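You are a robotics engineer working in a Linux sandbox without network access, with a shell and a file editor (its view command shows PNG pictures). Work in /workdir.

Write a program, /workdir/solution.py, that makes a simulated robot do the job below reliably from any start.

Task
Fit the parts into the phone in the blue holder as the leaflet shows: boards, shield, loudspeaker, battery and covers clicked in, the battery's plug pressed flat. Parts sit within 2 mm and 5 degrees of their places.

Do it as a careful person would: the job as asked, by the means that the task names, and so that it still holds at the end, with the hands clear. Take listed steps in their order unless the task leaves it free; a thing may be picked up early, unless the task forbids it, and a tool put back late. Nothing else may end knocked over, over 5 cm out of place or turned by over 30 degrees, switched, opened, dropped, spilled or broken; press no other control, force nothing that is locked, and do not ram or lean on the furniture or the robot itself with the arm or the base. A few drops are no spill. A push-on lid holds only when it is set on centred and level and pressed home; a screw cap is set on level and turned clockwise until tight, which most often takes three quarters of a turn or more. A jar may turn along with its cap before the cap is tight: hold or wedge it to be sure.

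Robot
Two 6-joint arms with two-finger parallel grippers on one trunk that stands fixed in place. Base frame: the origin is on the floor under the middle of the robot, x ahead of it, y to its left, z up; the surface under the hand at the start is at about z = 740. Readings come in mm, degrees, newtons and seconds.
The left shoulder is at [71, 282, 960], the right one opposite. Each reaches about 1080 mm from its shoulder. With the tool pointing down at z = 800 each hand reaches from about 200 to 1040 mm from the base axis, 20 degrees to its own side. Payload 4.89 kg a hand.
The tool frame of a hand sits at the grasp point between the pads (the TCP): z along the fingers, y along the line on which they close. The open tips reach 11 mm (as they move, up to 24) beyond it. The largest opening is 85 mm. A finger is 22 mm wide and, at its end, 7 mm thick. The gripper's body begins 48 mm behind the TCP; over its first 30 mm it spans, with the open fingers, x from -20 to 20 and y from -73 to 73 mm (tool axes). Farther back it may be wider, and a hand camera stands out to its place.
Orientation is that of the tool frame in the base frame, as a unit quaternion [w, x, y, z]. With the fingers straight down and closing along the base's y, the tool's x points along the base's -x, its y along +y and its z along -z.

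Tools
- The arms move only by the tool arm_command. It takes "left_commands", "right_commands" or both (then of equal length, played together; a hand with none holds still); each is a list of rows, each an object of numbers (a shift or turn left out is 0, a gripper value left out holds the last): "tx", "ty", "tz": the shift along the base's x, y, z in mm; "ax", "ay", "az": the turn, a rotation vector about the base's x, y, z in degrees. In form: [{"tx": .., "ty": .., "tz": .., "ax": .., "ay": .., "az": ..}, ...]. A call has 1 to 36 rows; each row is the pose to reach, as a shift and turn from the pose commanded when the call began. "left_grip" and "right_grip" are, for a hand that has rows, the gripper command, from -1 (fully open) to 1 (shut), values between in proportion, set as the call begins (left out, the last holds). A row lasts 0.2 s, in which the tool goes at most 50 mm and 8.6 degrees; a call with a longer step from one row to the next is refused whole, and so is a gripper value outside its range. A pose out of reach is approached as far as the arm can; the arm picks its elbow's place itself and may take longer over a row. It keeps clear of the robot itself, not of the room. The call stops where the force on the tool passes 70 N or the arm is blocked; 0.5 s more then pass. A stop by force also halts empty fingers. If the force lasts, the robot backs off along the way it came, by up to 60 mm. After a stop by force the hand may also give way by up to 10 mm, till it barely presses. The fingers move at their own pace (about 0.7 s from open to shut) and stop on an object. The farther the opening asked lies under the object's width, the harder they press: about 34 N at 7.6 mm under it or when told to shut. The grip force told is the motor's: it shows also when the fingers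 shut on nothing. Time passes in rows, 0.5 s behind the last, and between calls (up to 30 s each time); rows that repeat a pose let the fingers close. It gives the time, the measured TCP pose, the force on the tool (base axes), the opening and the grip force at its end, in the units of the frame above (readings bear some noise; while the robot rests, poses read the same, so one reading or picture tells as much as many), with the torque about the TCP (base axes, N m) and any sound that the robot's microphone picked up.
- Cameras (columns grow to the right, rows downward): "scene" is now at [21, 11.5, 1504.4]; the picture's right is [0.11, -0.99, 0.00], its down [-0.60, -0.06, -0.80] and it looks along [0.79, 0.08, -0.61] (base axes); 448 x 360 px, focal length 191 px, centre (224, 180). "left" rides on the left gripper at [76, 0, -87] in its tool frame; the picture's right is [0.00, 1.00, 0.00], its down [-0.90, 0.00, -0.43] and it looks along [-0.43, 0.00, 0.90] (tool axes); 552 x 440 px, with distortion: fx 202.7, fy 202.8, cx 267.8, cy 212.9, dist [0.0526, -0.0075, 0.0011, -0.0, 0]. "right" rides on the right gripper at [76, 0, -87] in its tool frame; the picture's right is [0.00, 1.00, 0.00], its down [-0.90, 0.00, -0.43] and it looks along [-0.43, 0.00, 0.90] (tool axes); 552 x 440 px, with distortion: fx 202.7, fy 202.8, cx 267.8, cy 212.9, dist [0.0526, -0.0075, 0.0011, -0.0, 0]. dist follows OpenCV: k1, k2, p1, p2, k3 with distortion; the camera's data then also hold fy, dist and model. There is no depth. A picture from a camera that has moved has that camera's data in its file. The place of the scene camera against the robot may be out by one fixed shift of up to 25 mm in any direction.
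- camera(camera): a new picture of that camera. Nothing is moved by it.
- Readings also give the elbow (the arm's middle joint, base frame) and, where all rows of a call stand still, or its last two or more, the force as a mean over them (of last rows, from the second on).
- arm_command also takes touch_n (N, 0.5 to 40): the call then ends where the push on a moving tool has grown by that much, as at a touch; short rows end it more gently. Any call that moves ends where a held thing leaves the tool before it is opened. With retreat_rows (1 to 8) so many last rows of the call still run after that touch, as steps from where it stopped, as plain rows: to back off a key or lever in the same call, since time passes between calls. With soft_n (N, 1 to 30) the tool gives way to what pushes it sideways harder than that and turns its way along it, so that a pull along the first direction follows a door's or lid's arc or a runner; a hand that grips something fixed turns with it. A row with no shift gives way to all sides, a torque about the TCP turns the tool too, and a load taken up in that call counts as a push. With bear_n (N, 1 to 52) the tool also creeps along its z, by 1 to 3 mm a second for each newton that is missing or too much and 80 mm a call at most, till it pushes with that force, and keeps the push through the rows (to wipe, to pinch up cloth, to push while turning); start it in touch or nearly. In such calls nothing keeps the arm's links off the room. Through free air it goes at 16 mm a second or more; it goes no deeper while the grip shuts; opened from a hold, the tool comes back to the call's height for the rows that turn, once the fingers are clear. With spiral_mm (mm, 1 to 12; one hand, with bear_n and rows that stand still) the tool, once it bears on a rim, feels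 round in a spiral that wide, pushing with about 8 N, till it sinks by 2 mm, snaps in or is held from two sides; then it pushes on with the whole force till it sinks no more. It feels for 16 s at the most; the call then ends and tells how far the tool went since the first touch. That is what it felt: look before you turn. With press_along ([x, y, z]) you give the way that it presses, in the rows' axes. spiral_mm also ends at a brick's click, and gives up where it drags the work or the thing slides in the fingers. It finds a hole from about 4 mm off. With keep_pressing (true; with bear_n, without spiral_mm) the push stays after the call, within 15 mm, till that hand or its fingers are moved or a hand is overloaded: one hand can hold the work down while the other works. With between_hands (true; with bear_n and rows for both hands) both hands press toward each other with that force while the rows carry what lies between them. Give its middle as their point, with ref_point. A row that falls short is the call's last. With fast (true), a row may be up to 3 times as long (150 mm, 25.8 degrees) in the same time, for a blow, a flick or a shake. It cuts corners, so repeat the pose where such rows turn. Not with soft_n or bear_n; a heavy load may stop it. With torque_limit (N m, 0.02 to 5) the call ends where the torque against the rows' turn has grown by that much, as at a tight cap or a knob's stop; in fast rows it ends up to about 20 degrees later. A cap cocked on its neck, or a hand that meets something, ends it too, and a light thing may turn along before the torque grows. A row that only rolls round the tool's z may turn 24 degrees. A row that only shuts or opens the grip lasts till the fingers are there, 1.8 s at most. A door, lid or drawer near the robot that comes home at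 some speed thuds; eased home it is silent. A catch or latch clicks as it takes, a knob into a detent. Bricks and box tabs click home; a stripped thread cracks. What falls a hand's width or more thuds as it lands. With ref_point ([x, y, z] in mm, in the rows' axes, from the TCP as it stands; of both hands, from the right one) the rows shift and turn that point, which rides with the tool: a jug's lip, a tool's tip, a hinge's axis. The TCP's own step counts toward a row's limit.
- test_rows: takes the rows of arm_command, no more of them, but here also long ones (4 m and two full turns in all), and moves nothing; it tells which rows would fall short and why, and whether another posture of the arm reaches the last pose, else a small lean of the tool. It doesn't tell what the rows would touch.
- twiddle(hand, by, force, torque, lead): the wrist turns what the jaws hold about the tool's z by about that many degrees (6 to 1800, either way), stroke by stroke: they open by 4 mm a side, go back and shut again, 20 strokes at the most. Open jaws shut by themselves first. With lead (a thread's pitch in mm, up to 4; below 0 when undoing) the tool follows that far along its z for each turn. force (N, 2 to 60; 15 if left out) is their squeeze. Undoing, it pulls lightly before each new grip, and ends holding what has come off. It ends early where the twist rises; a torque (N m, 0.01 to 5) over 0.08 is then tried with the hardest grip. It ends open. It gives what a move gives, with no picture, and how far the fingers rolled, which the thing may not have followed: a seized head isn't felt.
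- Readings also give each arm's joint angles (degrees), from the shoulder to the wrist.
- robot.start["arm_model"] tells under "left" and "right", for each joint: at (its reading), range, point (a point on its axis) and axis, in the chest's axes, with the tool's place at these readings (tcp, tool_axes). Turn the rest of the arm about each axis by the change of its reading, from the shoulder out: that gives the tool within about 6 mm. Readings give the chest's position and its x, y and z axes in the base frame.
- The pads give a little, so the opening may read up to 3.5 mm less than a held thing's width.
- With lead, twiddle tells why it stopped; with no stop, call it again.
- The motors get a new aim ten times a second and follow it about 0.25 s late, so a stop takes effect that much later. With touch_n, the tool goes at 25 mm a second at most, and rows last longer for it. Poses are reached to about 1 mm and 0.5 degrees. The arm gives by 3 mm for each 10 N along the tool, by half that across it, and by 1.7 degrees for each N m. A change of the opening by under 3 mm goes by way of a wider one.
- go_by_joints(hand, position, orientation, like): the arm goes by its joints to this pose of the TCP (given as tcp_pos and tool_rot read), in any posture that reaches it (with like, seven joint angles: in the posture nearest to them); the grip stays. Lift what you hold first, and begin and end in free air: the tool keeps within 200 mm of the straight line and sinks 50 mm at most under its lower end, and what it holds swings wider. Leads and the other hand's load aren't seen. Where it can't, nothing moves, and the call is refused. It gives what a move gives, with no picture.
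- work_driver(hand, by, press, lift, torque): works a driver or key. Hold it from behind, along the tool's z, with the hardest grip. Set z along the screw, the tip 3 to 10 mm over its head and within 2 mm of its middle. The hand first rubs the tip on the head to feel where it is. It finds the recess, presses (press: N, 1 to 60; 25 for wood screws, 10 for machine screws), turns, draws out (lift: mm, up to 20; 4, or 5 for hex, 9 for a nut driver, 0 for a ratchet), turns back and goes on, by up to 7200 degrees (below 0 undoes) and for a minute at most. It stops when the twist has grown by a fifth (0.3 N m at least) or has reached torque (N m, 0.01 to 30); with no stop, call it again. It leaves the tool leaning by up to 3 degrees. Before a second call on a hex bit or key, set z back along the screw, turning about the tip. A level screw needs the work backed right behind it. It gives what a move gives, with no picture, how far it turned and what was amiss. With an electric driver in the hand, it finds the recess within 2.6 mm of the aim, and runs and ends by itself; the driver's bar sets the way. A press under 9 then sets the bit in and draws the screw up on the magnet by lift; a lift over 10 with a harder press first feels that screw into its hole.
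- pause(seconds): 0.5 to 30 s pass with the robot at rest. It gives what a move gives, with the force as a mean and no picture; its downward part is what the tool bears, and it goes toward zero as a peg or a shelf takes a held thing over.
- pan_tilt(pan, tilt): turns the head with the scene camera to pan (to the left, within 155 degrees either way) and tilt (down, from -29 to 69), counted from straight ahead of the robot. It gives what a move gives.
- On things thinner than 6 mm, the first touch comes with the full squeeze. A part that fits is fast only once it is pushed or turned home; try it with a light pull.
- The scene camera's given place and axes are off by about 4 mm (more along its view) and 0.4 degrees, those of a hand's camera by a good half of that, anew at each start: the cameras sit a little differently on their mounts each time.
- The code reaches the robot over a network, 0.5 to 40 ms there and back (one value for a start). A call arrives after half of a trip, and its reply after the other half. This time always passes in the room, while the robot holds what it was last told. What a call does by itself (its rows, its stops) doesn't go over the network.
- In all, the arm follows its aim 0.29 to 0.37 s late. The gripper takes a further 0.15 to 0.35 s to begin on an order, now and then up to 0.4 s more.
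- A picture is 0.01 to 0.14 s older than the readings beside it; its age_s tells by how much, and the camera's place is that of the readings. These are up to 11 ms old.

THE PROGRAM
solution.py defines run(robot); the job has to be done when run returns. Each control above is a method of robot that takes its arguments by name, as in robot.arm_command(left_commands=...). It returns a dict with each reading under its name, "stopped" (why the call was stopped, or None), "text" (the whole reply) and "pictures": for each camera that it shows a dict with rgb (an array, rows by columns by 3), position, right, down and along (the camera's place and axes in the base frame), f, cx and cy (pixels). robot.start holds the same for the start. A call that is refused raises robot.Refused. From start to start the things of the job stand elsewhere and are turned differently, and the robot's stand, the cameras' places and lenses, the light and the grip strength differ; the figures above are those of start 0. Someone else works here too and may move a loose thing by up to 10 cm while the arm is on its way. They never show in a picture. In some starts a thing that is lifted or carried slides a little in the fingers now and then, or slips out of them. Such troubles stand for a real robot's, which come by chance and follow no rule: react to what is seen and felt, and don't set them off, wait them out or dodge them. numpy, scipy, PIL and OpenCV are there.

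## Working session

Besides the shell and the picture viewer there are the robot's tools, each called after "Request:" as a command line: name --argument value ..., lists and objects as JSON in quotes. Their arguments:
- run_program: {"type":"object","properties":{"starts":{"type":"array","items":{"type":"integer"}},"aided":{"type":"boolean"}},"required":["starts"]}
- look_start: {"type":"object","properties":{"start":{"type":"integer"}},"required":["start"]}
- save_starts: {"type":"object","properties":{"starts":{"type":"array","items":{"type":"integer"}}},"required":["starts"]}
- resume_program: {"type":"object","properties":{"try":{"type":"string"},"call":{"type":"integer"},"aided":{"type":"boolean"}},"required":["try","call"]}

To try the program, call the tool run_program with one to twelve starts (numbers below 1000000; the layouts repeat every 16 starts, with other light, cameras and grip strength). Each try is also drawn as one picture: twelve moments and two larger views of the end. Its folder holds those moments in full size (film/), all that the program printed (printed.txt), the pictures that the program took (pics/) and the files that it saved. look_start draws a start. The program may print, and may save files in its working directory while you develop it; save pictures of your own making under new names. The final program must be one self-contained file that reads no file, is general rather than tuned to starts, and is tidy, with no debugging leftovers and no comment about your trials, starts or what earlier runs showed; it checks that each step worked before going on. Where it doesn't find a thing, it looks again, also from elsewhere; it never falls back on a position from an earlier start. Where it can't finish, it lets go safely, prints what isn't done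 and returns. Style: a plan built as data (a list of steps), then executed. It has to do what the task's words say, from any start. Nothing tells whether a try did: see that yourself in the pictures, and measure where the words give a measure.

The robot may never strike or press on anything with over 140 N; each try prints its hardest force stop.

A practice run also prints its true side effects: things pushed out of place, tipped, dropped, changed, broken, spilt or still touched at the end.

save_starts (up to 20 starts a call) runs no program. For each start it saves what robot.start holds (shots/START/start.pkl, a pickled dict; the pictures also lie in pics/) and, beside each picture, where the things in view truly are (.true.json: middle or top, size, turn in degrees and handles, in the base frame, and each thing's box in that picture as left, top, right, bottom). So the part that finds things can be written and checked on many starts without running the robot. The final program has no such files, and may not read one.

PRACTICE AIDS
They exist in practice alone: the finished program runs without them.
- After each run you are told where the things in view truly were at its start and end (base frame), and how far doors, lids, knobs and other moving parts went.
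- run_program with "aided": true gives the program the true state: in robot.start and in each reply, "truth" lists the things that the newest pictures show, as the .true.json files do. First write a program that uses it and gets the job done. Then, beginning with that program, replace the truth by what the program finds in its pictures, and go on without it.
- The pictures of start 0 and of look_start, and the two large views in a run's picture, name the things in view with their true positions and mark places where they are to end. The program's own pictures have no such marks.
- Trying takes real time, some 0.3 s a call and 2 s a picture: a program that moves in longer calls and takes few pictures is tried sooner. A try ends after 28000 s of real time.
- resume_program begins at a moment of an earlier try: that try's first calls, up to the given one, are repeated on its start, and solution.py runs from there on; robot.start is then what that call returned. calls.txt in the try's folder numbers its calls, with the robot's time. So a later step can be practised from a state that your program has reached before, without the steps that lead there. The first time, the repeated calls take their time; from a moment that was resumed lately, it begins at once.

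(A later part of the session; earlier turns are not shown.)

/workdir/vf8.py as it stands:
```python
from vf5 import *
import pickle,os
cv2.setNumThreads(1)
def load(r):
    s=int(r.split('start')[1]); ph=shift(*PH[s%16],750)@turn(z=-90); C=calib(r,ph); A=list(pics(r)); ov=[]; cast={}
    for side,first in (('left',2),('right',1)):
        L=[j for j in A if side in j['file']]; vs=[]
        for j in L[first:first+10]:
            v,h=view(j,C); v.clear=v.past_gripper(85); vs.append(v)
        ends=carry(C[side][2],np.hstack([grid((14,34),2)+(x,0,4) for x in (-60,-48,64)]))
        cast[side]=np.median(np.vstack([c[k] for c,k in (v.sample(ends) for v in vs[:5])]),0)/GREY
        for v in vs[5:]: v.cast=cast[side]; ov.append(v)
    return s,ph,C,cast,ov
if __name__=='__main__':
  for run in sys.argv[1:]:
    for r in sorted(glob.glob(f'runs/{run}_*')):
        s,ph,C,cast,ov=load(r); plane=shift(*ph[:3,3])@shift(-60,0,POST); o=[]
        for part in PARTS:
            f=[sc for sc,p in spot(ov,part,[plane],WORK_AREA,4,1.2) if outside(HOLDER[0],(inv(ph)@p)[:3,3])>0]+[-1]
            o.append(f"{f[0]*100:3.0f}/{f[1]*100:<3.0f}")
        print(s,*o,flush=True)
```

```bash
cd /workdir && sed -n 1001,1463p solution.py
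```

```text
            next(other for other in self.hands if other is not hand).park()
            hand.move(shift(660, 100 * hand.outward, BENCH_HEIGHT + 190) @ pointing(), step=45, rest=2)
            hand.trim(1)
            self.hand = hand
        return hand

    def hands_for(self, point):
        """Both hands, the one on the side of a point first; over the phone, the one at work."""
        aside = point[1] - self.holder[1, 3]
        return sorted(self.hands, key=lambda hand: -hand.outward * aside - 220 * (hand is self.hand))

    def reach_over(self, site, opening, least_lean=0):
        """Takes a hand that gets to a site, and tells its pose there."""
        for hand in self.hands_for(site[:3, 3]):
            pose = hand.over(site, opening, least_lean)
            if pose is not None:
                self.use(hand)
                return pose
        raise Trouble("it is out of reach")

    def within_reach(self, point):
        return any(hand.over(shift(*point), WIDEST) is not None for hand in self.hands)

    def home(self, part):
        return self.holder @ shift(*part.place)

    def over_holder(self, pose):
        return outside(HOLDER[0], (inv(self.holder) @ pose)[:3, 3]) < 0

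    def lies_true(self, part, pose, slack):
        """Whether a part lies well enough to be pressed.

        A pocket squares a part by itself, and touch tells best if one without catches is in.
        """
        seen = inv(self.home(part)) @ pose
        limits = (2, 35, 12) if not part.clicks else (1.4, 5, 8) if part in POCKETED else (1.4, 5, 3.6)
        return np.all((norm(seen[:2, 3]), tilt_of(seen), abs(yaw_of(seen))) < slack * np.array(limits))

    def relief(self, *more):
        """All that the fingers have to keep clear of."""
        return Relief([*self.boards, (self.holder, SHELL),
                       *((pose, (post(part),)) for part, pose in self.posts.items()),
                       *((pose, part.blocks + part.spurs) for part, pose in self.waiting.items()),
                       *((self.home(part), part.blocks) for part in self.fitted), *more])

    # ------------------------------------------------------------ looking

    def find_phone(self):
        """Looks for the blue holder from one lookout after another."""
        hand = self.use(self.hands[0])
        for x, y in LOOKOUTS:
            view = hand.look_from(hand.towards(shift(x, y, BENCH_HEIGHT + 200), WIDEST, 15))
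            for pose, length, width in patches([view], shift(x, y, BENCH_HEIGHT - BENCH), 350,
                                               lambda red, green, blue: (blue > 1.4 * red) & (blue > green)):
                if abs(length - HOLDER[0].length) < 25 and abs(width - HOLDER[0].width) < 25:
                    self.holder = fit([view], HOLDER, pose, scales=(4, 2))[0]
                    return
        raise Trouble("the blue holder is not in sight")

    def calibrate(self, side):
        """Measures the phone, and on it the mount, the sharpness and the colours of a hand's camera."""
        hand = self.use(next(hand for hand in self.hands if hand.side == side))
        middle = self.holder[:3, 3] + (0, 25 * hand.outward, 0)
        site = shift(*middle) @ turn(z=np.degrees(np.arctan2(*(middle - hand.root)[1::-1])) / 2)
        views = [hand.look_from(hand.towards(site @ shift(30, 0, height), WIDEST, lean, spin))
                 for spin, lean, height in CALIBRATION]
        pose, _ = fit_mount(views, HOLDER, self.holder, FLAT, (4, 2))
        pose, _ = max((fit(views, EMPTY_PHONE, pose @ turn(z=yaw), scales=(2,)) for yaw in (0, 180)),
                      key=lambda found: found[1])
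        pose, match = fit_mount(views, EMPTY_PHONE, pose, FLAT, (2, 1))
        if match < 0.8:
            raise Trouble("the holder does not show an empty phone")
        self.holder = moved(pose, gap(pose, self.holder) / 2) if self.overview else pose
        hand.mount, hand.blur = views[0].mount, views[0].blur
        ends = carry(pose, np.hstack([grid((14, 34), 2) + (x, 0, 4) for x in (-60, -48, 64)]))
        hand.cast = np.median(np.vstack([colours[seen] for colours, seen in
                                         (view.sample(ends) for view in views)]), 0) / GREY
        self.overview[hand] = self.survey(hand)

    def survey(self, hand, ahead=0, aside=0):
        """Views of the phone and of the bench on a hand's side of it."""
        self.use(hand)
        sites = [shift(*self.holder[:3, 3]) @ shift(x + ahead, (y + aside) * hand.outward, 100) for x, y in STATIONS]
        return [hand.look_from(hand.towards(site, WIDEST)) for site in sites]

    def plane(self, level):
        """The middle of the work area, at some height in the phone's axes."""
        return shift(*self.holder[:3, 3]) @ shift(-60, 0, level)

    def candidates(self, part, views, levels):
        """Where a part seems to lie, the likeliest place first, leaving out those of other parts."""
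        others = [self.home(other) for other in self.fitted] + list(self.waiting.values())
        found = spot(views, part, [self.plane(level) for level in levels], WORK_AREA, 4, 1.2)
        return [Sighting(score, part, pose) for score, pose in found
                if score > -0.1 and all(norm(gap(other, pose)[:2]) > 3 for other in others)]

    def boards_in(self, views):
        """The white boards that views show: the pose and the blocks of each."""
        found = patches(views, self.plane(BOARD), np.add(WORK_AREA, (50, 150)),
                        lambda red, green, blue: (blue > 0.85 * red) & (red > 0.87 * blue) & (green > 0.9 * GREY))
        return [(pose, (Block(0, 0, length, width, 0, 0, 0),)) for pose, length, width in found
                if 150 < width and length < 240]

    def follow_boards(self, views):
        """Tells whether views show that a board has been moved, and if so moves all noted on it along."""
        for (number, (old, (board,))), (new, (seen,)) in product(enumerate(self.boards), self.boards_in(views)):
            way = np.r_[gap(old, new)[:5], wrap(yaw_of(inv(old) @ new), 180)]
            if 8 < norm(way) < 150 and np.allclose(seen[2:4], board[2:4], atol=7):
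                self.boards[number] = (moved(old, way), (board,))
                for noted in (self.posts, self.waiting):
                    noted.update({part: moved(old, way) @ inv(old) @ pose for part, pose in noted.items()
                                  if outside(board, (inv(old) @ pose)[:3, 3]) < 0})
                return True
        return False

    def find_parts(self):
        """Notes the boards and the parts on them, with a closer look where two places seem about as likely.

        A part that is missed is searched for when its turn comes.
        """
        views = sum(self.overview.values(), [])
        self.boards = self.boards_in(views)
        for part in PARTS:
            found = [seen for seen in self.candidates(part, views, (POST,)) if not self.over_holder(seen.pose)]
            rivals = [seen for seen in found if seen.likeness > found[0].likeness - MARGIN]
            if len(rivals) > 1:
                points = filter(self.within_reach, (seen.pose[:3, 3] for seen in rivals))
                rivals = [self.inspect((part,), point, []) for point in points]
            if rivals:
                self.posts[part] = self.waiting[part] = max(rivals, key=lambda seen: seen.likeness).pose

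    def inspect(self, shapes, point, views):
        """Looks closely for any of a part's stances near a point, each time from two more sides."""
        opening, aside = min(WIDEST, shapes[0].body.length + 40), point[1] - self.holder[1, 3]
        site = shift(point[0] - 8, self.holder[1, 3] + np.clip(aside, -310, 310), BENCH_HEIGHT + 40)
        above = self.reach_over(site, opening)
        inward = -np.sign(aside) if abs(aside) > 110 else self.hand.outward
        poses = [self.hand.towards(site @ shift(11, 70 * inward, 5), opening), above]
        if views:
            poses = [self.hand.towards(site @ shift(50, 0, 5), opening, 0, spin) for spin in (0, 80 * inward)]
        views += [self.hand.look_from(pose, opening) for pose in poses]
        return max((self.measure(shape, point, views) for shape in shapes),
                   key=lambda seen: seen.likeness + min(seen.likeness, 0.2) * (seen.stance in PARTS))

    def measure(self, part, point, views):
        """The best sighting of a part, in one stance, near a point."""
        relief = self.relief()
        ground = relief.under(point + grid(16, 2))
        heights = np.arange(ground.min(), max(ground.max(), self.holder[2, 3]) + 5, 2.4)
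        score, pose, level = locate(views, part, point, heights)
        buried = part in PARTS and relief.rise(carry(pose, (0, 0, part.top))) > 1      # then the slant is false
        if tilt_of(pose) < 0.1 or buried:
            score, pose = refine(views, part, spot(views, part, [self.resting(part, level, relief)], 4, 1, 0.8)[0][1])
        if part not in PARTS:       # a rim can look like an overturned part, but then mostly aslant or afloat
            score -= tilt_of(pose) / 120 + max(0, -1 - relief.rise(carry(pose, part.underside))) / 20
        elif not part.clicks and norm(gap(pose, self.home(part))[:2]) < 5:
            score, pose = max((score, pose), *(refine(views, part, self.home(part) @ seat, 0.02)
                                               for seat in seats(part)), key=lambda found: found[0])
        yaw = yaw_of(inv(self.holder) @ pose)
        return Sighting(score, part, pose @ turn(z=wrap(yaw, part.period or 1) - yaw))

    def resting(self, part, pose, relief):
        """Brings the pose of a level part to the height of what it most likely lies on."""
        rises = [relief.rise(carry(pose, points)) for points in (part.underside, (0, 0, part.body.base))]
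        if norm(gap(pose, self.home(part))[:2]) < 2.5:
            rises.insert(0, gap(pose, self.home(part))[2] + AJAR * part.clicks)
        elif not self.over_holder(pose):
            rises.insert(0, self.holder[2, 3] + POST - pose[2, 3])
        rise = next((rise for rise in rises if -1.3 < rise < 2), min(rises, key=abs))
        return up(pose, rise) if rise > -5 else pose

    def strays(self, part, hand, views):
        """The points at which the bench has changed most, other than by the work done."""
        points = grid(WORK_AREA, 1)
        change = changes(self.overview[hand], views, self.plane(0), points)
        points = carry(self.plane(0), points)
        for other, pose in [*self.posts.items(), *((other, self.home(other)) for other in self.fitted)]:
            if other not in self.waiting:
                change[outside(other.body, carry(inv(pose), points)) < 5] = 0
        change = cv2.GaussianBlur(change, (0, 0), part.body.width / 4)
        for _ in range(2):
            point = points[np.unravel_index(change.argmax(), change.shape)]
            change[norm(points - point, axis=2) < 1.5 * part.body.width] = 0
            yield point

    def guesses(self, part, troubled):
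        """Where to look for a part, where it was last and then all over: point, credit and stances."""
        if self.last_seen is not None:
            yield self.last_seen[:3, 3], 0.15, stances(part) if troubled else (part,)
        first, second = sorted(self.hands, key=lambda hand: hand is not self.hand)
        for hand, ahead, aside in ((first, 0, 0), (first, -50, -40), (second, 0, 0)):
            views = self.survey(hand, ahead, aside)
            if self.follow_boards(views):
                self.overview[hand] = views
                if part in self.posts:
                    yield self.posts[part][:3, 3], 0.15, (part,)
            elif not ahead:
                yield from ((point, 0.05, stances(part)) for point in self.strays(part, hand, views))
            for seen in self.candidates(part, views, (BENCH, BOARD, 0, DECK)):
                yield seen.pose[:3, 3], 0, (part,)

    def find(self, part, doubts):
        """Tells how and where a part lies. Doubts are poses at which the fingers did not find it."""
        best = Sighting(LIKELY, None, None)
        for point, credit, shapes in self.guesses(part, bool(doubts)):
            if not self.within_reach(point):
                continue
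            views = []
            for again in (False, True):
                score, stance, pose = self.inspect(shapes, point, views)
                misses = sum(norm(gap(pose, doubt)[:2]) < 3 for doubt in doubts)
                seen = Sighting(score + credit - 0.05 * misses, stance, pose)
                if seen.likeness > SURE and (again or stance is part and not misses and tilt_of(pose) < 5):
                    return seen
                if seen.likeness < -0.05:
                    break
            best = max(best, seen, key=lambda found: found.likeness)
        if best.pose is None:
            raise Trouble("it is not in sight")
        return best

    # ------------------------------------------------------------ handling

    def pick(self, part, pose, grasp):
        """Takes a part up. Returns its pose in the tool's axes.

        Where it barely fits between the fingers, one comes down first and closes up to it.
        """
        hand, span = self.use(grasp.hand), grasp.grip.span
        opening, snug = min(WIDEST, span + ROOM), span + ROOM > WIDEST
        target = grasp.tool @ shift(y=2.5) @ ROLL if snug else grasp.tool
        hand.hover(target, opening, (1, 0.7, 1))
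        if hand.touch(up(target, -3 * grasp.grounded)):
            if gap(target, hand.pose)[2] > 1.3:
                raise Trouble("the fingers meet something on the way down")
            hand.move(up(hand.aim, 0.7 if snug else -1))
        elif not grasp.grounded:
            hand.settle(target, (1.2, 1.2, 0.4), hop=(0.7, 0.7, 2))
        if snug:
            level = hand.aim @ inv(ROLL) @ shift(y=-4)
            hand.move(level @ ROLL, level @ ROLL, level, step=1.5, rest=2)
        else:
            hand.set_opening(span + 2, rest=2)
        hand.set_opening(span - np.interp(span, (10, 20, 50, 84), (2.5, 4, 5, 8)))
        if not hand.holding or abs(hand.opening - span) > 1:
            hand.set_opening(opening)
            raise Trouble("the fingers did not close on it")
        held = frame((inv(hand.pose) @ pose)[:3, 3] * (1, 0, 1), inv(grasp.grip.tool)[:3, :3])
        hand.move(up(hand.aim, max(10, self.holder[2, 3] + 14 - pose[2, 3])), step=6, rest=2)
        return self.in_hand(part, held)

    def in_hand(self, part, held):
        """Looks where a part sits along the pads, which centre and square it."""
        view = self.hand.look()
        expected = view.tool @ held
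        seen, match = fit([view], part.blocks, expected, (0, 1), (1,))
        if not self.hand.holding:
            raise Slip("it is not in the fingers")
        if match < 0.5 or norm(gap(expected, seen)) > 1.6:
            return held
        return frame((inv(view.tool) @ seen)[:3, 3] * (1, 0, 1), held[:3, :3])

    def put(self, part, held, grasp):
        """Carries a part low over the clearest ground, and lets it go just over its goal."""
        hand, span = self.hand, grasp.grip.span
        loose = [other for other in self.fitted if not other.clicks]
        relief = self.relief(*((up(self.home(other), 1.2), other.blocks) for other in loose))

        def load(tool):
            return carry(tool, np.r_[finger_points(span, 6), carry(held, part.underside - (0, 0, 0.5))])

        def release_pose(goal):
            return up(goal @ inv(held), relief.rise(load(goal @ inv(held))) + 0.7)

        start, end = (hand.aim @ held)[:3, 3], grasp.goal[:3, 3]
        corners = [end] + list(self.holder[:3, 3] + grid((40, 200), 20).reshape(-1, 3) - (120, 0, 0))
        corner, highest = relief.way(start, end, corners, part)
        release, self.last_seen = release_pose(grasp.goal), None
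        hand.move(*(up(tool, highest + 5 - load(tool)[:, 2].min())
                    for tool in (hand.aim, shift(*corner - end) @ release, release)), step=25, rest=3)
        if not hand.holding:
            raise Slip("it is no longer in the fingers")
        self.last_seen = grasp.goal

        view = hand.look()
        sunk, match = fit([view], part.blocks, view.tool @ held, (2,), (1,))
        if match > 0.5 and gap(view.tool @ held, sunk)[2] < -1:
            held = inv(view.tool) @ sunk
        seen, match = fit([view], HOLDER, self.holder, scales=(1,))
        drift = gap(grasp.goal, seen @ inv(self.holder) @ grasp.goal)
        release = release_pose(moved(grasp.goal, drift / 2) if match > 0.8 and norm(drift) < 1.5 else grasp.goal)
        hand.trim(0.4)
        hand.move(release, step=3, rest=1)
        hand.settle(release, (0.3, 0.3, 0.6))
        hand.set_opening(min(WIDEST, span + 4))
        hand.move(up(hand.aim, 8), step=4)

    def push(self, pose, push):
        """Slides a part along with the shut fingertips."""
        hand = self.use(push.hand)
        hand.hover(push.tool, 0, (0.5, 0.5, 0.6))
        if not hand.touch(up(push.tool, -1 * push.grounded)) and push.grounded:     # the ground is further on
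            hand.settle(up(push.tool, 0.3), (1.2, 1.2, 0.3), hop=(0.7, 0.7, 2))
        height, way = gap(push.tool, hand.aim)[2], gap(push.tool, push.end)[:3]
        if height > 1.3:
            raise Trouble("the fingers do not get down behind it")
        start = hand.aim
        hand.touch(up(push.end, height), force=4)
        self.last_seen = shift(*gap(start, hand.aim)[:3] - 3 * way / norm(way)) @ pose
        back = shift(*-1.5 * way / norm(way)) @ hand.aim
        hand.move(back, back, up(back, 9), step=3)

    def press(self, part, pose):
        """Presses a part that lies at its place down with the shut fingertips. Tells if it is home.

        One without catches is felt on the side on which it may ride on the rim of its pocket.
        """
        seen = inv(self.home(part)) @ pose
        aside = 0 if part.clicks else np.clip(seen[1, 3] / 9 - seen[1, 2], -0.2, 0.2) * part.body.width
        middle = self.home(part) @ shift(3 * (part is CHARGING_BOARD), aside, part.top)
        seated = self.reach_over(middle @ turn(z=90), 0, 20)
        hand = self.hand
        hand.hover(seated, 0, (0.8, 0.6, 2))
        if not hand.touch(up(seated, -3)):
            raise Trouble("there is nothing to press")
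        for push in (3, 5):
            hand.move(up(hand.aim, -push), step=1, rest=2)
            height = gap(seated, hand.pose)[2]
            if self.clicked() or not part.clicks:
                break
        hand.ease_off(seated)
        if not part.clicks and height < -0.7:
            raise Trouble("its pocket feels empty")
        return self.clicked() if part.clicks else height < 0.45

    def clicked(self):
        return any("snap" in hand.sounds for hand in self.hands)

    def let_go(self):
        """Sets down whatever the hand at work holds, and lifts the fingers away."""
        hand = self.hand
        if hand is None:
            return
        if hand.holding:
            with suppress(Slip):
                hand.touch(up(hand.aim, -40))
                hand.set_opening(min(WIDEST, hand.opening + 6))
        hand.move(up(hand.aim, 10), step=4)

    # ------------------------------------------------------------ the steps

    def fit_part(self, part):
        """Looks where a part lies and does what that calls for, till the part is home."""
        tried, doubts, presses = [], [], 0
        self.last_seen = self.waiting.pop(part, None)
        for hand in self.hands:
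            hand.sounds = ""
        for _ in range(ATTEMPTS):
            _, stance, pose = self.find(part, doubts)
            self.last_seen = pose
            if not tried and part in self.posts and norm(gap(pose, self.posts[part])[:3]) < 25:
                self.posts[part] = pose
            slack = (min(1.3, 0.95 + 0.05 * len(tried)), 0.45, 0)[presses]
            presses = presses + 1 if stance is part and self.lies_true(part, pose, slack) else 0
            try:
                if not presses:
                    self.bring_home(stance, pose, tried)
                elif self.press(part, pose):
                    self.fitted.append(part)
                    return
            except Trouble as trouble:
                print(f"The {part.name}: {trouble}. Looking again.")
                doubts.append(pose)
                self.let_go()
        raise Trouble("it does not go into its place")

    def check_part(self, part):
        """Makes sure that the work beside a part without catches has left it in its place."""
        self.fitted.remove(part)
        self.waiting[part] = self.home(part)
        self.fit_part(part)

    def bring_home(self, part, pose, tried):
        """Moves a part towards its place; an overturned one to the holder's edge, off which it tips over."""
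        outward = -np.sign(self.holder[0, 1]) * (HOLDER[0].width / 2 + max(1, part.body.length / 7))
        brink = self.holder @ shift(72, outward, HOLDER[0].face) @ turn(z=90)
        spare = shift(-130) @ up(self.holder, BENCH - part.body.base)
        goal = self.home(part) if part in PARTS else brink
        relief = self.relief((pose, part.spurs))
        move = Planner(part, self.hands_for(pose[:3, 3]), relief, goal, spare, tried).best(pose)
        tried.append(move.tool)
        if isinstance(move, Push):
            self.push(pose, move)
        else:
            self.put(part, self.pick(part, pose, move), move)

    def press_plug(self):
        """Follows the plug's arc down with the shut fingertips, then feels that it lies flat."""
        def site(angle):
            return self.holder @ shift(-31, 7.5, 7.5) @ turn(y=angle) @ shift(-12) @ turn(y=-angle) @ turn(z=90)

        flat = self.reach_over(site(0), 0, 20)
        arc = [site(angle) @ inv(site(0)) @ flat for angle in range(70, -1, -10)]
        for push in (5, 8, 12):
            self.hand.travel(up(arc[0], 8), 0, rest=4)
            self.hand.move(*arc, up(flat, -push), step=1.2, rest=3)
            height = gap(flat, self.hand.pose)[2]
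            self.hand.ease_off(flat)
            if height < 0.2:
                return
        raise Trouble("it does not go flat")

    def clear_hands(self):
        if self.hand is not None:
            self.hand.park()
        self.hand = None


Step = namedtuple("Step", "words action arguments", defaults=[()])


def fitting(*parts):
    return [Step(f"fit the {part.name}", Job.fit_part, (part,)) for part in parts]


def checking(*parts):
    return [Step(f"check the {part.name}", Job.check_part, (part,)) for part in parts]


PLAN = [
    Step("find the phone", Job.find_phone),
    Step("measure the phone with the left camera", Job.calibrate, ("left",)),
    Step("measure the phone with the right camera", Job.calibrate, ("right",)),
    Step("find the parts", Job.find_parts),
    *fitting(FRONT_CAMERA, EARPIECE, WIDE_CAMERA, MAIN_CAMERA, MAIN_BOARD, SHIELD),
    *checking(FRONT_CAMERA, EARPIECE),
    *fitting(MOTOR, CHARGING_BOARD, LOUDSPEAKER),
    *checking(MOTOR),
    *fitting(ANTENNA_COVER, BATTERY),
    Step("press the battery's plug flat", Job.press_plug),
    *checking(FRONT_CAMERA, EARPIECE, WIDE_CAMERA, MAIN_CAMERA),
    *fitting(MAIN_COVER),
    *checking(WIDE_CAMERA, MAIN_CAMERA),
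]


def run(robot):
    """Works through the plan, then takes the hands away."""
    job = Job(robot)
    for number, step in enumerate(PLAN):
        try:
            step.action(job, *step.arguments)
        except (Trouble, robot.Refused) as trouble:
            print(f"Could not {step.words}: {trouble}.")
            print("Not done: " + "; ".join(left.words for left in PLAN[number:]) + ".")
            break
    else:
        print("All parts are fitted and the plug is flat.")
    try:
        job.let_go()
        job.clear_hands()
    except (Trouble, robot.Refused) as trouble:
        print(f"Could not take the hand away: {trouble}.")
```

View /workdir/pics/hidden.png

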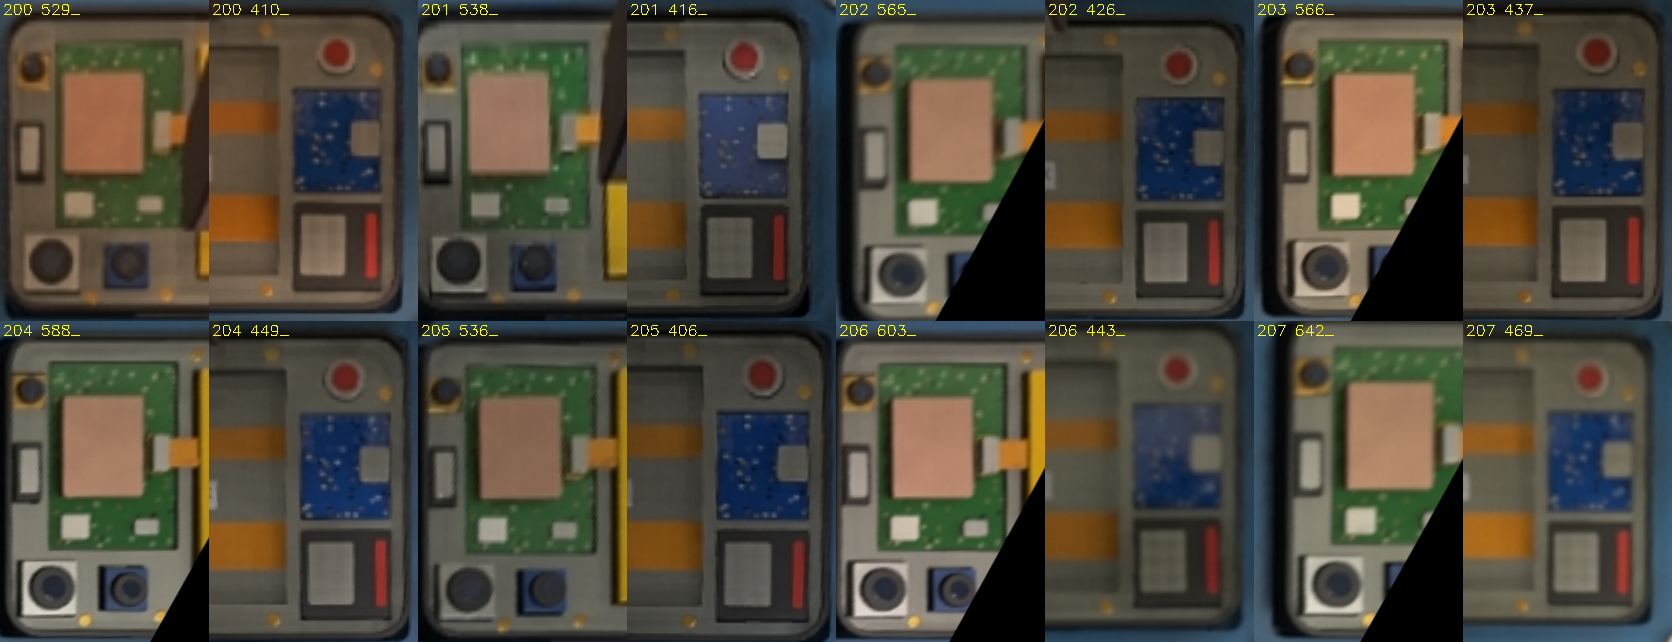

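```bash
cd /workdir && ls -la pics/hidden.png && ls runs/048_start207 && ls runs/048_start207/pics | wc -l && head -5 runs/048_start207/calls.txt && cat replay.py
```

```text
-rw-r--r-- 1 agent agent 1224683 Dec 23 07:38 pics/hidden.png
calls.txt
film
film.png
pics
printed.txt
solution.py
244
1 2.3 s arm_command
2 5.0 s arm_command
3 7.3 s arm_command
4 7.3 s camera
5 10.0 s arm_command
from vf8 import *
import pickle,types
def job_of(r):
    s,ph,C,cast,ov=load(r)
    st=pickle.load(open(glob.glob('shots/*/start.pkl')[0],'rb'))
    j=Job(types.SimpleNamespace(start=st)); j.holder=C['left'][2]; j.hand=j.hands[0]
    j.overview={j.hands[0]:ov[:5],j.hands[1]:ov[5:]}
    import solution; m=solution.MARGIN; solution.MARGIN=1e-6; j.find_parts(); solution.MARGIN=m
    J={int(x['file'].split('/')[-1].split('_')[0]):x for x in pics(r)}
    def W(n,op):
        v,h=view(J[n],C); v.clear=v.past_gripper(op); v.cast=cast['left' if 'left' in J[n]['file'] else 'right']; return v
    return j,W,J
```

Request:
run_program --starts '[208,209,210,211,212,213,214,215]'

```text
start 208: the program ran to its end; ended at 1016 s after 630 calls; force stops 0; side effects: none; picture: runs/049_start208/film.png
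truly, at the start (base frame, mm): main camera middle [699.0, 189.0, 755.0], turned -93.0 degrees; wide camera middle [768.0, 240.0, 755.0], turned -107.0 degrees; front camera middle [690.0, 131.0, 754.0], turned -95.0 degrees; earpiece middle [709.0, 250.0, 754.0], turned -104.0 degrees; main board middle [759.0, 183.0, 754.0], turned -96.0 degrees; copper shield can middle [749.0, 122.0, 752.0], turned -103.0 degrees; charging board middle [870.0, -320.0, 754.0], turned -98.0 degrees; loudspeaker box middle [883.0, -267.0, 754.0], turned -109.0 degrees; yellow-edged phone battery middle [777.0, -280.0, 754.0], turned -101.0 degrees; main board cover middle [834.0, 197.0, 752.0], turned -102.0 degrees; white antenna cover middle [857.0, -377.0, 752.0], turned -99.0 degrees; steel heater tube middle [745.0, 355.0, 789.0], turned -90.0 degrees; knurled ring nut middle [670.0, 365.0, 747.0], turned -90.0 degrees; new heater middle [805.0, 355.0, 782.0], turned -90.0 degrees; battery parts board middle [826.0, -310.0, 746.0], turned -103.0 degrees; heater stand middle [805.0, 355.0, 753.0], turned -90.0 degrees
truly, at the end (base frame, mm): main camera middle [789.0, 20.0, 756.0], turned -90.0 degrees; wide camera middle [789.0, 1.0, 756.0], turned -90.0 degrees; charging board middle [820.0, -116.0, 755.0], turned -90.0 degrees; loudspeaker box middle [793.0, -116.0, 756.0], turned -91.0 degrees; yellow-edged phone battery middle [815.0, -59.0, 755.0], turned -90.0 degrees; main board cover middle [823.0, 7.0, 757.0], turned -89.0 degrees; white antenna cover middle [827.0, -116.0, 757.0], turned -90.0 degrees; knurled ring nut middle [670.0, 365.0, 747.0], turned -90.0 degrees; steel heater tube middle [745.0, 355.0, 789.0], turned -90.0 degrees; new heater middle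 [805.0, 355.0, 782.0], turned -90.0 degrees; heater stand middle [805.0, 355.0, 753.0], turned -90.0 degrees; burnt heater middle [865.0, 355.0, 782.0], turned -90.0 degrees; battery parts board middle [826.0, -310.0, 746.0], turned -103.0 degrees; purple cloth middle [835.0, -628.0, 761.0], its own corners [[761.0, -582.0, 747.0], [826.0, -646.0, 740.0], [792.0, -677.0, 758.0], [861.0, -537.0, 742.0]], 24% lying open; small parts board middle [770.0, 177.0, 746.0], turned -99.0 degrees; red scrap tray middle [815.0, 675.0, 754.0], turned -87.0 degrees
truly, parts that move: battery ribbon plug turns from 0 (shut) to 70 (open) degrees: 45 at the start, -2 to 45 on the way, -2 at the end
All parts are fitted and the plug is flat.

start 209: the program ran to its end; ended at 889 s after 582 calls; force stops 0; side effects: none; picture: runs/049_start209/film.png
truly, at the start (base frame, mm): main camera middle [735.0, 256.0, 755.0], turned -79.0 degrees; wide camera middle [789.0, 324.0, 755.0], turned -93.0 degrees; front camera middle [741.0, 198.0, 754.0], turned -81.0 degrees; earpiece middle [729.0, 318.0, 754.0], turned -90.0 degrees; main board middle [795.0, 266.0, 754.0], turned -82.0 degrees; copper shield can middle [801.0, 204.0, 752.0], turned -89.0 degrees; charging board middle [822.0, -160.0, 754.0], turned -92.0 degrees; loudspeaker box middle [828.0, -106.0, 754.0], turned -103.0 degrees; yellow-edged phone battery middle [724.0, -131.0, 754.0], turned -95.0 degrees; main board cover middle [864.0, 299.0, 752.0], turned -88.0 degrees; white antenna cover middle [815.0, -218.0, 752.0], turned -93.0 degrees; battery parts board middle [777.0, -155.0, 746.0], turned -97.0 degrees; knurled ring nut middle [720.0, 465.0, 747.0], turned -90.0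 degrees; steel heater tube middle [795.0, 455.0, 789.0], turned -90.0 degrees; new heater middle [855.0, 455.0, 782.0], turned -90.0 degrees; small parts board middle [807.0, 263.0, 746.0], turned -85.0 degrees
truly, at the end (base frame, mm): main camera middle [839.0, 120.0, 756.0], turned -90.0 degrees; wide camera middle [839.0, 101.0, 756.0], turned -90.0 degrees; charging board middle [870.0, -16.0, 755.0], turned -90.0 degrees; loudspeaker box middle [843.0, -16.0, 756.0], turned -90.0 degrees; yellow-edged phone battery middle [865.0, 41.0, 755.0], turned -90.0 degrees; main board cover middle [873.0, 107.0, 757.0], turned -91.0 degrees; white antenna cover middle [877.0, -16.0, 757.0], turned -91.0 degrees; knurled ring nut middle [720.0, 465.0, 747.0], turned -90.0 degrees; steel heater tube middle [795.0, 455.0, 789.0], turned -90.0 degrees; new heater middle [855.0, 455.0, 782.0], turned -90.0 degrees; heater stand middle [855.0, 455.0, 753.0], turned -90.0 degrees; small parts board middle [807.0, 263.0, 746.0], turned -85.0 degrees; purple cloth middle [885.0, -528.0, 761.0], its own corners [[811.0, -482.0, 747.0], [876.0, -546.0, 740.0], [842.0, -577.0, 758.0], [911.0, -437.0, 742.0]], 24% lying open; burnt heater middle [915.0, 455.0, 782.0], turned -90.0 degrees; battery parts board middle [777.0, -155.0, 746.0], turned -97.0 degrees
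truly, parts that move: battery ribbon plug turns from 0 (shut) to 70 (open) degrees: 45 at the start, -2 to 45 on the way, -2 at the end
All parts are fitted and the plug is flat.

start 210: the program ran to its end; ended at 842 s after 544 calls; force stops 0; side effects: none; picture: runs/049_start210/film.png
truly, at the start (base frame, mm): main camera middle [669.0, 146.0, 755.0], turned -58.0 degrees; wide camera middle [695.0, 229.0, 755.0], turned -72.0 degrees; front camera middle [695.0, 95.0, 754.0], turned -60.0 degrees; earpiece middle [641.0, 202.0, 754.0], turned -69.0 degrees; vibration motor middle [809.0, 161.0, 754.0], turned -64.0 degrees; main board middle [721.0, 177.0, 754.0], turned -61.0 degrees; copper shield can middle [748.0, 121.0, 752.0], turned -68.0 degrees; charging board middle [825.0, -257.0, 754.0], turned -73.0 degrees; loudspeaker box middle [814.0, -204.0, 754.0], turned -84.0 degrees; yellow-edged phone battery middle [724.0, -261.0, 754.0], turned -76.0 degrees; main board cover middle [774.0, 232.0, 752.0], turned -67.0 degrees; white antenna cover middle [838.0, -314.0, 752.0], turned -74.0 degrees; steel heater tube middle [695.0, 355.0, 789.0], turned -90.0 degrees; knurled ring nut middle [620.0, 365.0, 747.0], turned -90.0 degrees; new heater middle [755.0, 355.0, 782.0], turned -90.0 degrees; battery parts board middle [781.0, -267.0, 746.0], turned -78.0 degrees
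truly, at the end (base frame, mm): main camera middle [739.0, 20.0, 756.0], turned -90.0 degrees; wide camera middle [740.0, 1.0, 756.0], turned -90.0 degrees; charging board middle [770.0, -116.0, 755.0], turned -89.0 degrees; loudspeaker box middle [743.0, -116.0, 756.0], turned -90.0 degrees; yellow-edged phone battery middle [765.0, -59.0, 755.0], turned -90.0 degrees; main board cover middle [773.0, 7.0, 757.0], turned -90.0 degrees; white antenna cover middle [777.0, -116.0, 757.0], turned -90.0 degrees; knurled ring nut middle [620.0, 365.0, 747.0], turned -90.0 degrees; steel heater tube middle [695.0, 355.0, 789.0], turned -90.0 degrees; new heater middle [755.0, 355.0, 782.0], turned -90.0 degrees; heater stand middle [755.0, 355.0, 753.0], turned -90.0 degrees; burnt heater middle [815.0, 355.0, 782.0], turned -90.0 degrees; purple cloth middle [785.0, -628.0, 761.0], its own corners [[711.0, -582.0, 747.0], [776.0, -646.0, 740.0], [742.0, -677.0, 758.0], [811.0, -537.0, 742.0]], 24% lying open; battery parts board middle [781.0, -267.0, 746.0], turned -78.0 degrees; red scrap tray middle [765.0, 675.0, 754.0], turned -87.0 degrees; small parts board middle [733.0, 179.0, 746.0], turned -64.0 degrees
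truly, parts that move: battery ribbon plug turns from 0 (shut) to 70 (open) degrees: 45 at the start, -2 to 45 on the way, -1 at the end
All parts are fitted and the plug is flat.

start 211: the program ran to its end; ended at 971 s after 590 calls; force stops 0; side effects: none; picture: runs/049_start211/film.png
truly, at the start (base frame, mm): main camera middle [753.0, 134.0, 755.0], turned -83.0 degrees; wide camera middle [812.0, 198.0, 755.0], turned -97.0 degrees; front camera middle [755.0, 76.0, 754.0], turned -85.0 degrees; earpiece middle [752.0, 196.0, 754.0], turned -94.0 degrees; main board middle [813.0, 140.0, 754.0], turned -86.0 degrees; copper shield can middle [815.0, 78.0, 752.0], turned -93.0 degrees; charging board middle [971.0, -359.0, 754.0], turned -85.0 degrees; loudspeaker box middle [971.0, -304.0, 754.0], turned -96.0 degrees; yellow-edged phone battery middle [871.0, -340.0, 754.0], turned -88.0 degrees; main board cover middle [885.0, 167.0, 752.0], turned -92.0 degrees; white antenna cover middle [970.0, -417.0, 752.0], turned -86.0 degrees; knurled ring nut middle [770.0, 315.0, 747.0], turned -90.0 degrees; steel heater tube middle [845.0, 305.0, 789.0], turned -90.0 degrees; small parts board middle [825.0, 136.0, 746.0], turned -89.0 degrees; new heater middle [905.0, 305.0, 782.0], turned -90.0 degrees; heater stand middle [905.0, 305.0, 753.0], turned -90.0 degrees
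truly, at the end (base frame, mm): main camera middle [889.0, -30.0, 756.0], turned -90.0 degrees; wide camera middle [889.0, -49.0, 756.0], turned -90.0 degrees; charging board middle [920.0, -166.0, 755.0], turned -90.0 degrees; loudspeaker box middle [893.0, -166.0, 756.0], turned -90.0 degrees; yellow-edged phone battery middle [915.0, -109.0, 755.0], turned -90.0 degrees; main board cover middle [923.0, -43.0, 757.0], turned -88.0 degrees; white antenna cover middle [927.0, -166.0, 757.0], turned -91.0 degrees; knurled ring nut middle [770.0, 315.0, 747.0], turned -90.0 degrees; steel heater tube middle [845.0, 305.0, 789.0], turned -90.0 degrees; new heater middle [905.0, 305.0, 782.0], turned -90.0 degrees
truly, parts that move: battery ribbon plug turns from 0 (shut) to 70 (open) degrees: 45 at the start, -2 to 45 on the way, -2 at the end
The white antenna cover: it left the fingers. Looking again.
The main board cover: it left the fingers. Looking again.
All parts are fitted and the plug is flat.

start 212: the program ran to its end; ended at 1016 s after 632 calls; force stops 0; side effects: none; picture: runs/049_start212/film.png
truly, at the start (base frame, mm): main camera middle [729.0, 196.0, 755.0], turned -92.0 degrees; wide camera middle [796.0, 249.0, 755.0], turned -106.0 degrees; front camera middle [721.0, 138.0, 754.0], turned -94.0 degrees; earpiece middle [737.0, 257.0, 754.0], turned -103.0 degrees; main board middle [789.0, 191.0, 754.0], turned -95.0 degrees; copper shield can middle [780.0, 130.0, 752.0], turned -102.0 degrees; charging board middle [906.0, -270.0, 754.0], turned -78.0 degrees; loudspeaker box middle [899.0, -215.0, 754.0], turned -89.0 degrees; yellow-edged phone battery middle [804.0, -265.0, 754.0], turned -81.0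 degrees; main board cover middle [863.0, 207.0, 752.0], turned -101.0 degrees; white antenna cover middle [913.0, -327.0, 752.0], turned -79.0 degrees; knurled ring nut middle [720.0, 365.0, 747.0], turned -90.0 degrees; steel heater tube middle [795.0, 355.0, 789.0], turned -90.0 degrees; battery parts board middle [861.0, -276.0, 746.0], turned -83.0 degrees; small parts board middle [800.0, 186.0, 746.0], turned -98.0 degrees; new heater middle [855.0, 355.0, 782.0], turned -90.0 degrees
truly, at the end (base frame, mm): main camera middle [839.0, 20.0, 756.0], turned -90.0 degrees; wide camera middle [839.0, 1.0, 756.0], turned -89.0 degrees; charging board middle [870.0, -116.0, 755.0], turned -91.0 degrees; loudspeaker box middle [843.0, -116.0, 756.0], turned -90.0 degrees; yellow-edged phone battery middle [865.0, -59.0, 755.0], turned -90.0 degrees; main board cover middle [873.0, 7.0, 757.0], turned -90.0 degrees; white antenna cover middle [877.0, -116.0, 757.0], turned -90.0 degrees; knurled ring nut middle [720.0, 365.0, 747.0], turned -90.0 degrees; steel heater tube middle [795.0, 355.0, 789.0], turned -90.0 degrees; new heater middle [855.0, 355.0, 782.0], turned -90.0 degrees; heater stand middle [855.0, 355.0, 753.0], turned -90.0 degrees; burnt heater middle [915.0, 355.0, 782.0], turned -90.0 degrees; battery parts board middle [861.0, -276.0, 746.0], turned -83.0 degrees; small parts board middle [800.0, 186.0, 746.0], turned -98.0 degrees
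truly, parts that move: battery ribbon plug turns from 0 (shut) to 70 (open) degrees: 45 at the start, -2 to 45 on the way, -2 at the end
The main board cover: it left the fingers. Looking again.
All parts are fitted and the plug is flat.

start 213: the program ran to its end; ended at 1098 s after 672 calls; force stops 0; side effects: none; picture: runs/049_start213/film.png
truly, at the start (base frame, mm): main camera middle [798.0, 200.0, 755.0], turned -84.0 degrees; wide camera middle [858.0, 262.0, 755.0], turned -98.0 degrees; earpiece middle [798.0, 262.0, 754.0], turned -95.0 degrees; main board middle [858.0, 204.0, 754.0], turned -87.0 degrees; copper shield can middle [858.0, 142.0, 752.0], turned -94.0 degrees; charging board middle [975.0, -271.0, 754.0], turned -64.0 degrees; loudspeaker box middle [955.0, -220.0, 754.0], turned -75.0 degrees; yellow-edged phone battery middle [875.0, -291.0, 754.0], turned -67.0 degrees; main board cover middle [930.0, 229.0, 752.0], turned -93.0 degrees; white antenna cover middle [996.0, -326.0, 752.0], turned -65.0 degrees; knurled ring nut middle [820.0, 365.0, 747.0], turned -90.0 degrees; small parts board middle [870.0, 200.0, 746.0], turned -90.0 degrees
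truly, at the end (base frame, mm): main camera middle [939.0, 20.0, 756.0], turned -90.0 degrees; wide camera middle [939.0, 1.0, 756.0], turned -90.0 degrees; charging board middle [970.0, -116.0, 755.0], turned -90.0 degrees; loudspeaker box middle [943.0, -116.0, 756.0], turned -90.0 degrees; yellow-edged phone battery middle [965.0, -59.0, 755.0], turned -90.0 degrees; main board cover middle [973.0, 7.0, 757.0], turned -90.0 degrees; white antenna cover middle [977.0, -116.0, 757.0], turned -90.0 degrees; steel heater tube middle [895.0, 355.0, 789.0], turned -90.0 degrees
truly, parts that move: battery ribbon plug turns from 0 (shut) to 70 (open) degrees: 45 at the start, -2 to 45 on the way, -2 at the end
The vibration motor: it is not in the fingers. Looking again.
All parts are fitted and the plug is flat.

start 214: the program ran to its end; ended at 870 s after 553 calls; force stops 0; side effects: none; picture: runs/049_start214/film.png
truly, at the start (base frame, mm): main camera middle [788.0, 123.0, 755.0], turned -90.0 degrees; wide camera middle [854.0, 178.0, 755.0], turned -104.0 degrees; earpiece middle [794.0, 185.0, 754.0], turned -101.0 degrees; main board middle [848.0, 121.0, 754.0], turned -93.0 degrees; copper shield can middle [841.0, 59.0, 752.0], turned -100.0 degrees; charging board middle [978.0, -315.0, 754.0], turned -73.0 degrees; loudspeaker box middle [967.0, -261.0, 754.0], turned -84.0 degrees; yellow-edged phone battery middle [877.0, -318.0, 754.0], turned -76.0 degrees; main board cover middle [922.0, 139.0, 752.0], turned -99.0 degrees; white antenna cover middle [990.0, -372.0, 752.0], turned -74.0 degrees; knurled ring nut middle [770.0, 315.0, 747.0], turned -90.0 degrees; steel heater tube middle [845.0, 305.0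, 789.0], turned -90.0 degrees
truly, at the end (base frame, mm): main camera middle [889.0, -30.0, 756.0], turned -90.0 degrees; wide camera middle [889.0, -49.0, 756.0], turned -90.0 degrees; charging board middle [920.0, -166.0, 755.0], turned -91.0 degrees; loudspeaker box middle [893.0, -166.0, 756.0], turned -90.0 degrees; yellow-edged phone battery middle [915.0, -109.0, 755.0], turned -90.0 degrees; main board cover middle [923.0, -43.0, 757.0], turned -90.0 degrees; white antenna cover middle [927.0, -166.0, 757.0], turned -90.0 degrees; knurled ring nut middle [770.0, 315.0, 747.0], turned -90.0 degrees; steel heater tube middle [845.0, 305.0, 789.0], turned -90.0 degrees; new heater middle [905.0, 305.0, 782.0], turned -90.0 degrees
truly, parts that move: battery ribbon plug turns from 0 (shut) to 70 (open) degrees: 45 at the start, -2 to 45 on the way, -2 at the end
All parts are fitted and the plug is flat.

start 215: the program ran to its end; ended at 919 s after 588 calls; force stops 0; side effects: none; picture: runs/049_start215/film.png
truly, at the start (base frame, mm): main camera middle [666.0, 171.0, 755.0], turned -69.0 degrees; wide camera middle [708.0, 246.0, 755.0], turned -83.0 degrees; front camera middle [681.0, 115.0, 754.0], turned -71.0 degrees; earpiece middle [650.0, 231.0, 754.0], turned -80.0 degrees; vibration motor middle [807.0, 156.0, 754.0], turned -75.0 degrees; main board middle [723.0, 190.0, 754.0], turned -72.0 degrees; copper shield can middle [739.0, 130.0, 752.0], turned -79.0 degrees; charging board middle [809.0, -263.0, 754.0], turned -91.0 degrees; loudspeaker box middle [815.0, -208.0, 754.0], turned -102.0 degrees; yellow-edged phone battery middle [711.0, -234.0, 754.0], turned -94.0 degrees; main board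 cover middle [786.0, 234.0, 752.0], turned -78.0 degrees; white antenna cover middle [803.0, -320.0, 752.0], turned -92.0 degrees; battery parts board middle [764.0, -258.0, 746.0], turned -96.0 degrees; steel heater tube middle [745.0, 355.0, 789.0], turned -90.0 degrees; knurled ring nut middle [670.0, 365.0, 747.0], turned -90.0 degrees; small parts board middle [736.0, 189.0, 746.0], turned -75.0 degrees
truly, at the end (base frame, mm): main camera middle [788.0, 20.0, 756.0], turned -90.0 degrees; wide camera middle [788.0, 1.0, 756.0], turned -90.0 degrees; charging board middle [820.0, -116.0, 755.0], turned -90.0 degrees; loudspeaker box middle [793.0, -116.0, 756.0], turned -91.0 degrees; yellow-edged phone battery middle [815.0, -59.0, 755.0], turned -90.0 degrees; main board cover middle [823.0, 7.0, 757.0], turned -90.0 degrees; white antenna cover middle [827.0, -116.0, 757.0], turned -90.0 degrees; steel heater tube middle [745.0, 355.0, 789.0], turned -90.0 degrees; heater stand middle [805.0, 355.0, 753.0], turned -90.0 degrees; battery parts board middle [764.0, -258.0, 746.0], turned -96.0 degrees; small parts board middle [736.0, 189.0, 746.0], turned -75.0 degrees; purple cloth middle [835.0, -628.0, 761.0], its own corners [[761.0, -582.0, 747.0], [826.0, -646.0, 740.0], [792.0, -677.0, 758.0], [861.0, -537.0, 742.0]], 24% lying open; red scrap tray middle [815.0, 675.0, 754.0], turned -87.0 degrees
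truly, parts that move: battery ribbon plug turns from 0 (shut) to 70 (open) degrees: 45 at the start, -2 to 45 on the way, -2 at the end
All parts are fitted and the plug is flat.
```

```bash
cd /workdir && python3 vf.py 049 2>&1 | tail -20; timeout 550 python3 vf5.py 049 2>&1 | tail -40
```

```text
208 | copper 0.7mm +0.1 | front  1.0mm -0.3 | earpie 0.5mm +0.8 | main b 0.5mm -1.3 | vibrat 1.0mm +0.0
209 | copper 0.4mm -0.1 | front  0.5mm -0.2 | earpie 0.2mm -0.0 | main b 0.5mm -1.3 | vibrat 0.4mm +0.0
210 | copper 0.5mm +0.3 | front  0.4mm +1.0 | earpie 0.5mm -0.5 | main b 0.7mm -0.9 | vibrat 0.1mm +0.0
211 | copper 0.4mm +0.2 | front  0.7mm +0.6 | earpie 0.1mm -0.1 | main b 0.5mm -1.4 | vibrat 0.3mm +0.0
212 | copper 0.4mm +0.1 | front  0.5mm -1.1 | earpie 0.4mm +0.7 | main b 0.5mm -1.1 | vibrat 0.7mm -0.0
213 | copper 0.3mm +0.1 | front  1.5mm -0.7 | earpie 0.3mm -0.2 | main b 0.5mm -1.2 | vibrat 0.5mm -0.0
214 | copper 0.5mm -0.6 | front  0.4mm -0.7 | earpie 0.3mm +0.2 | main b 0.2mm -1.3 | vibrat 0.1mm +0.0
215 | copper 0.1mm -0.5 | front  0.5mm -0.2 | earpie 0.1mm +0.5 | main b 0.1mm -0.4 | vibrat 0.9mm -0.0
```

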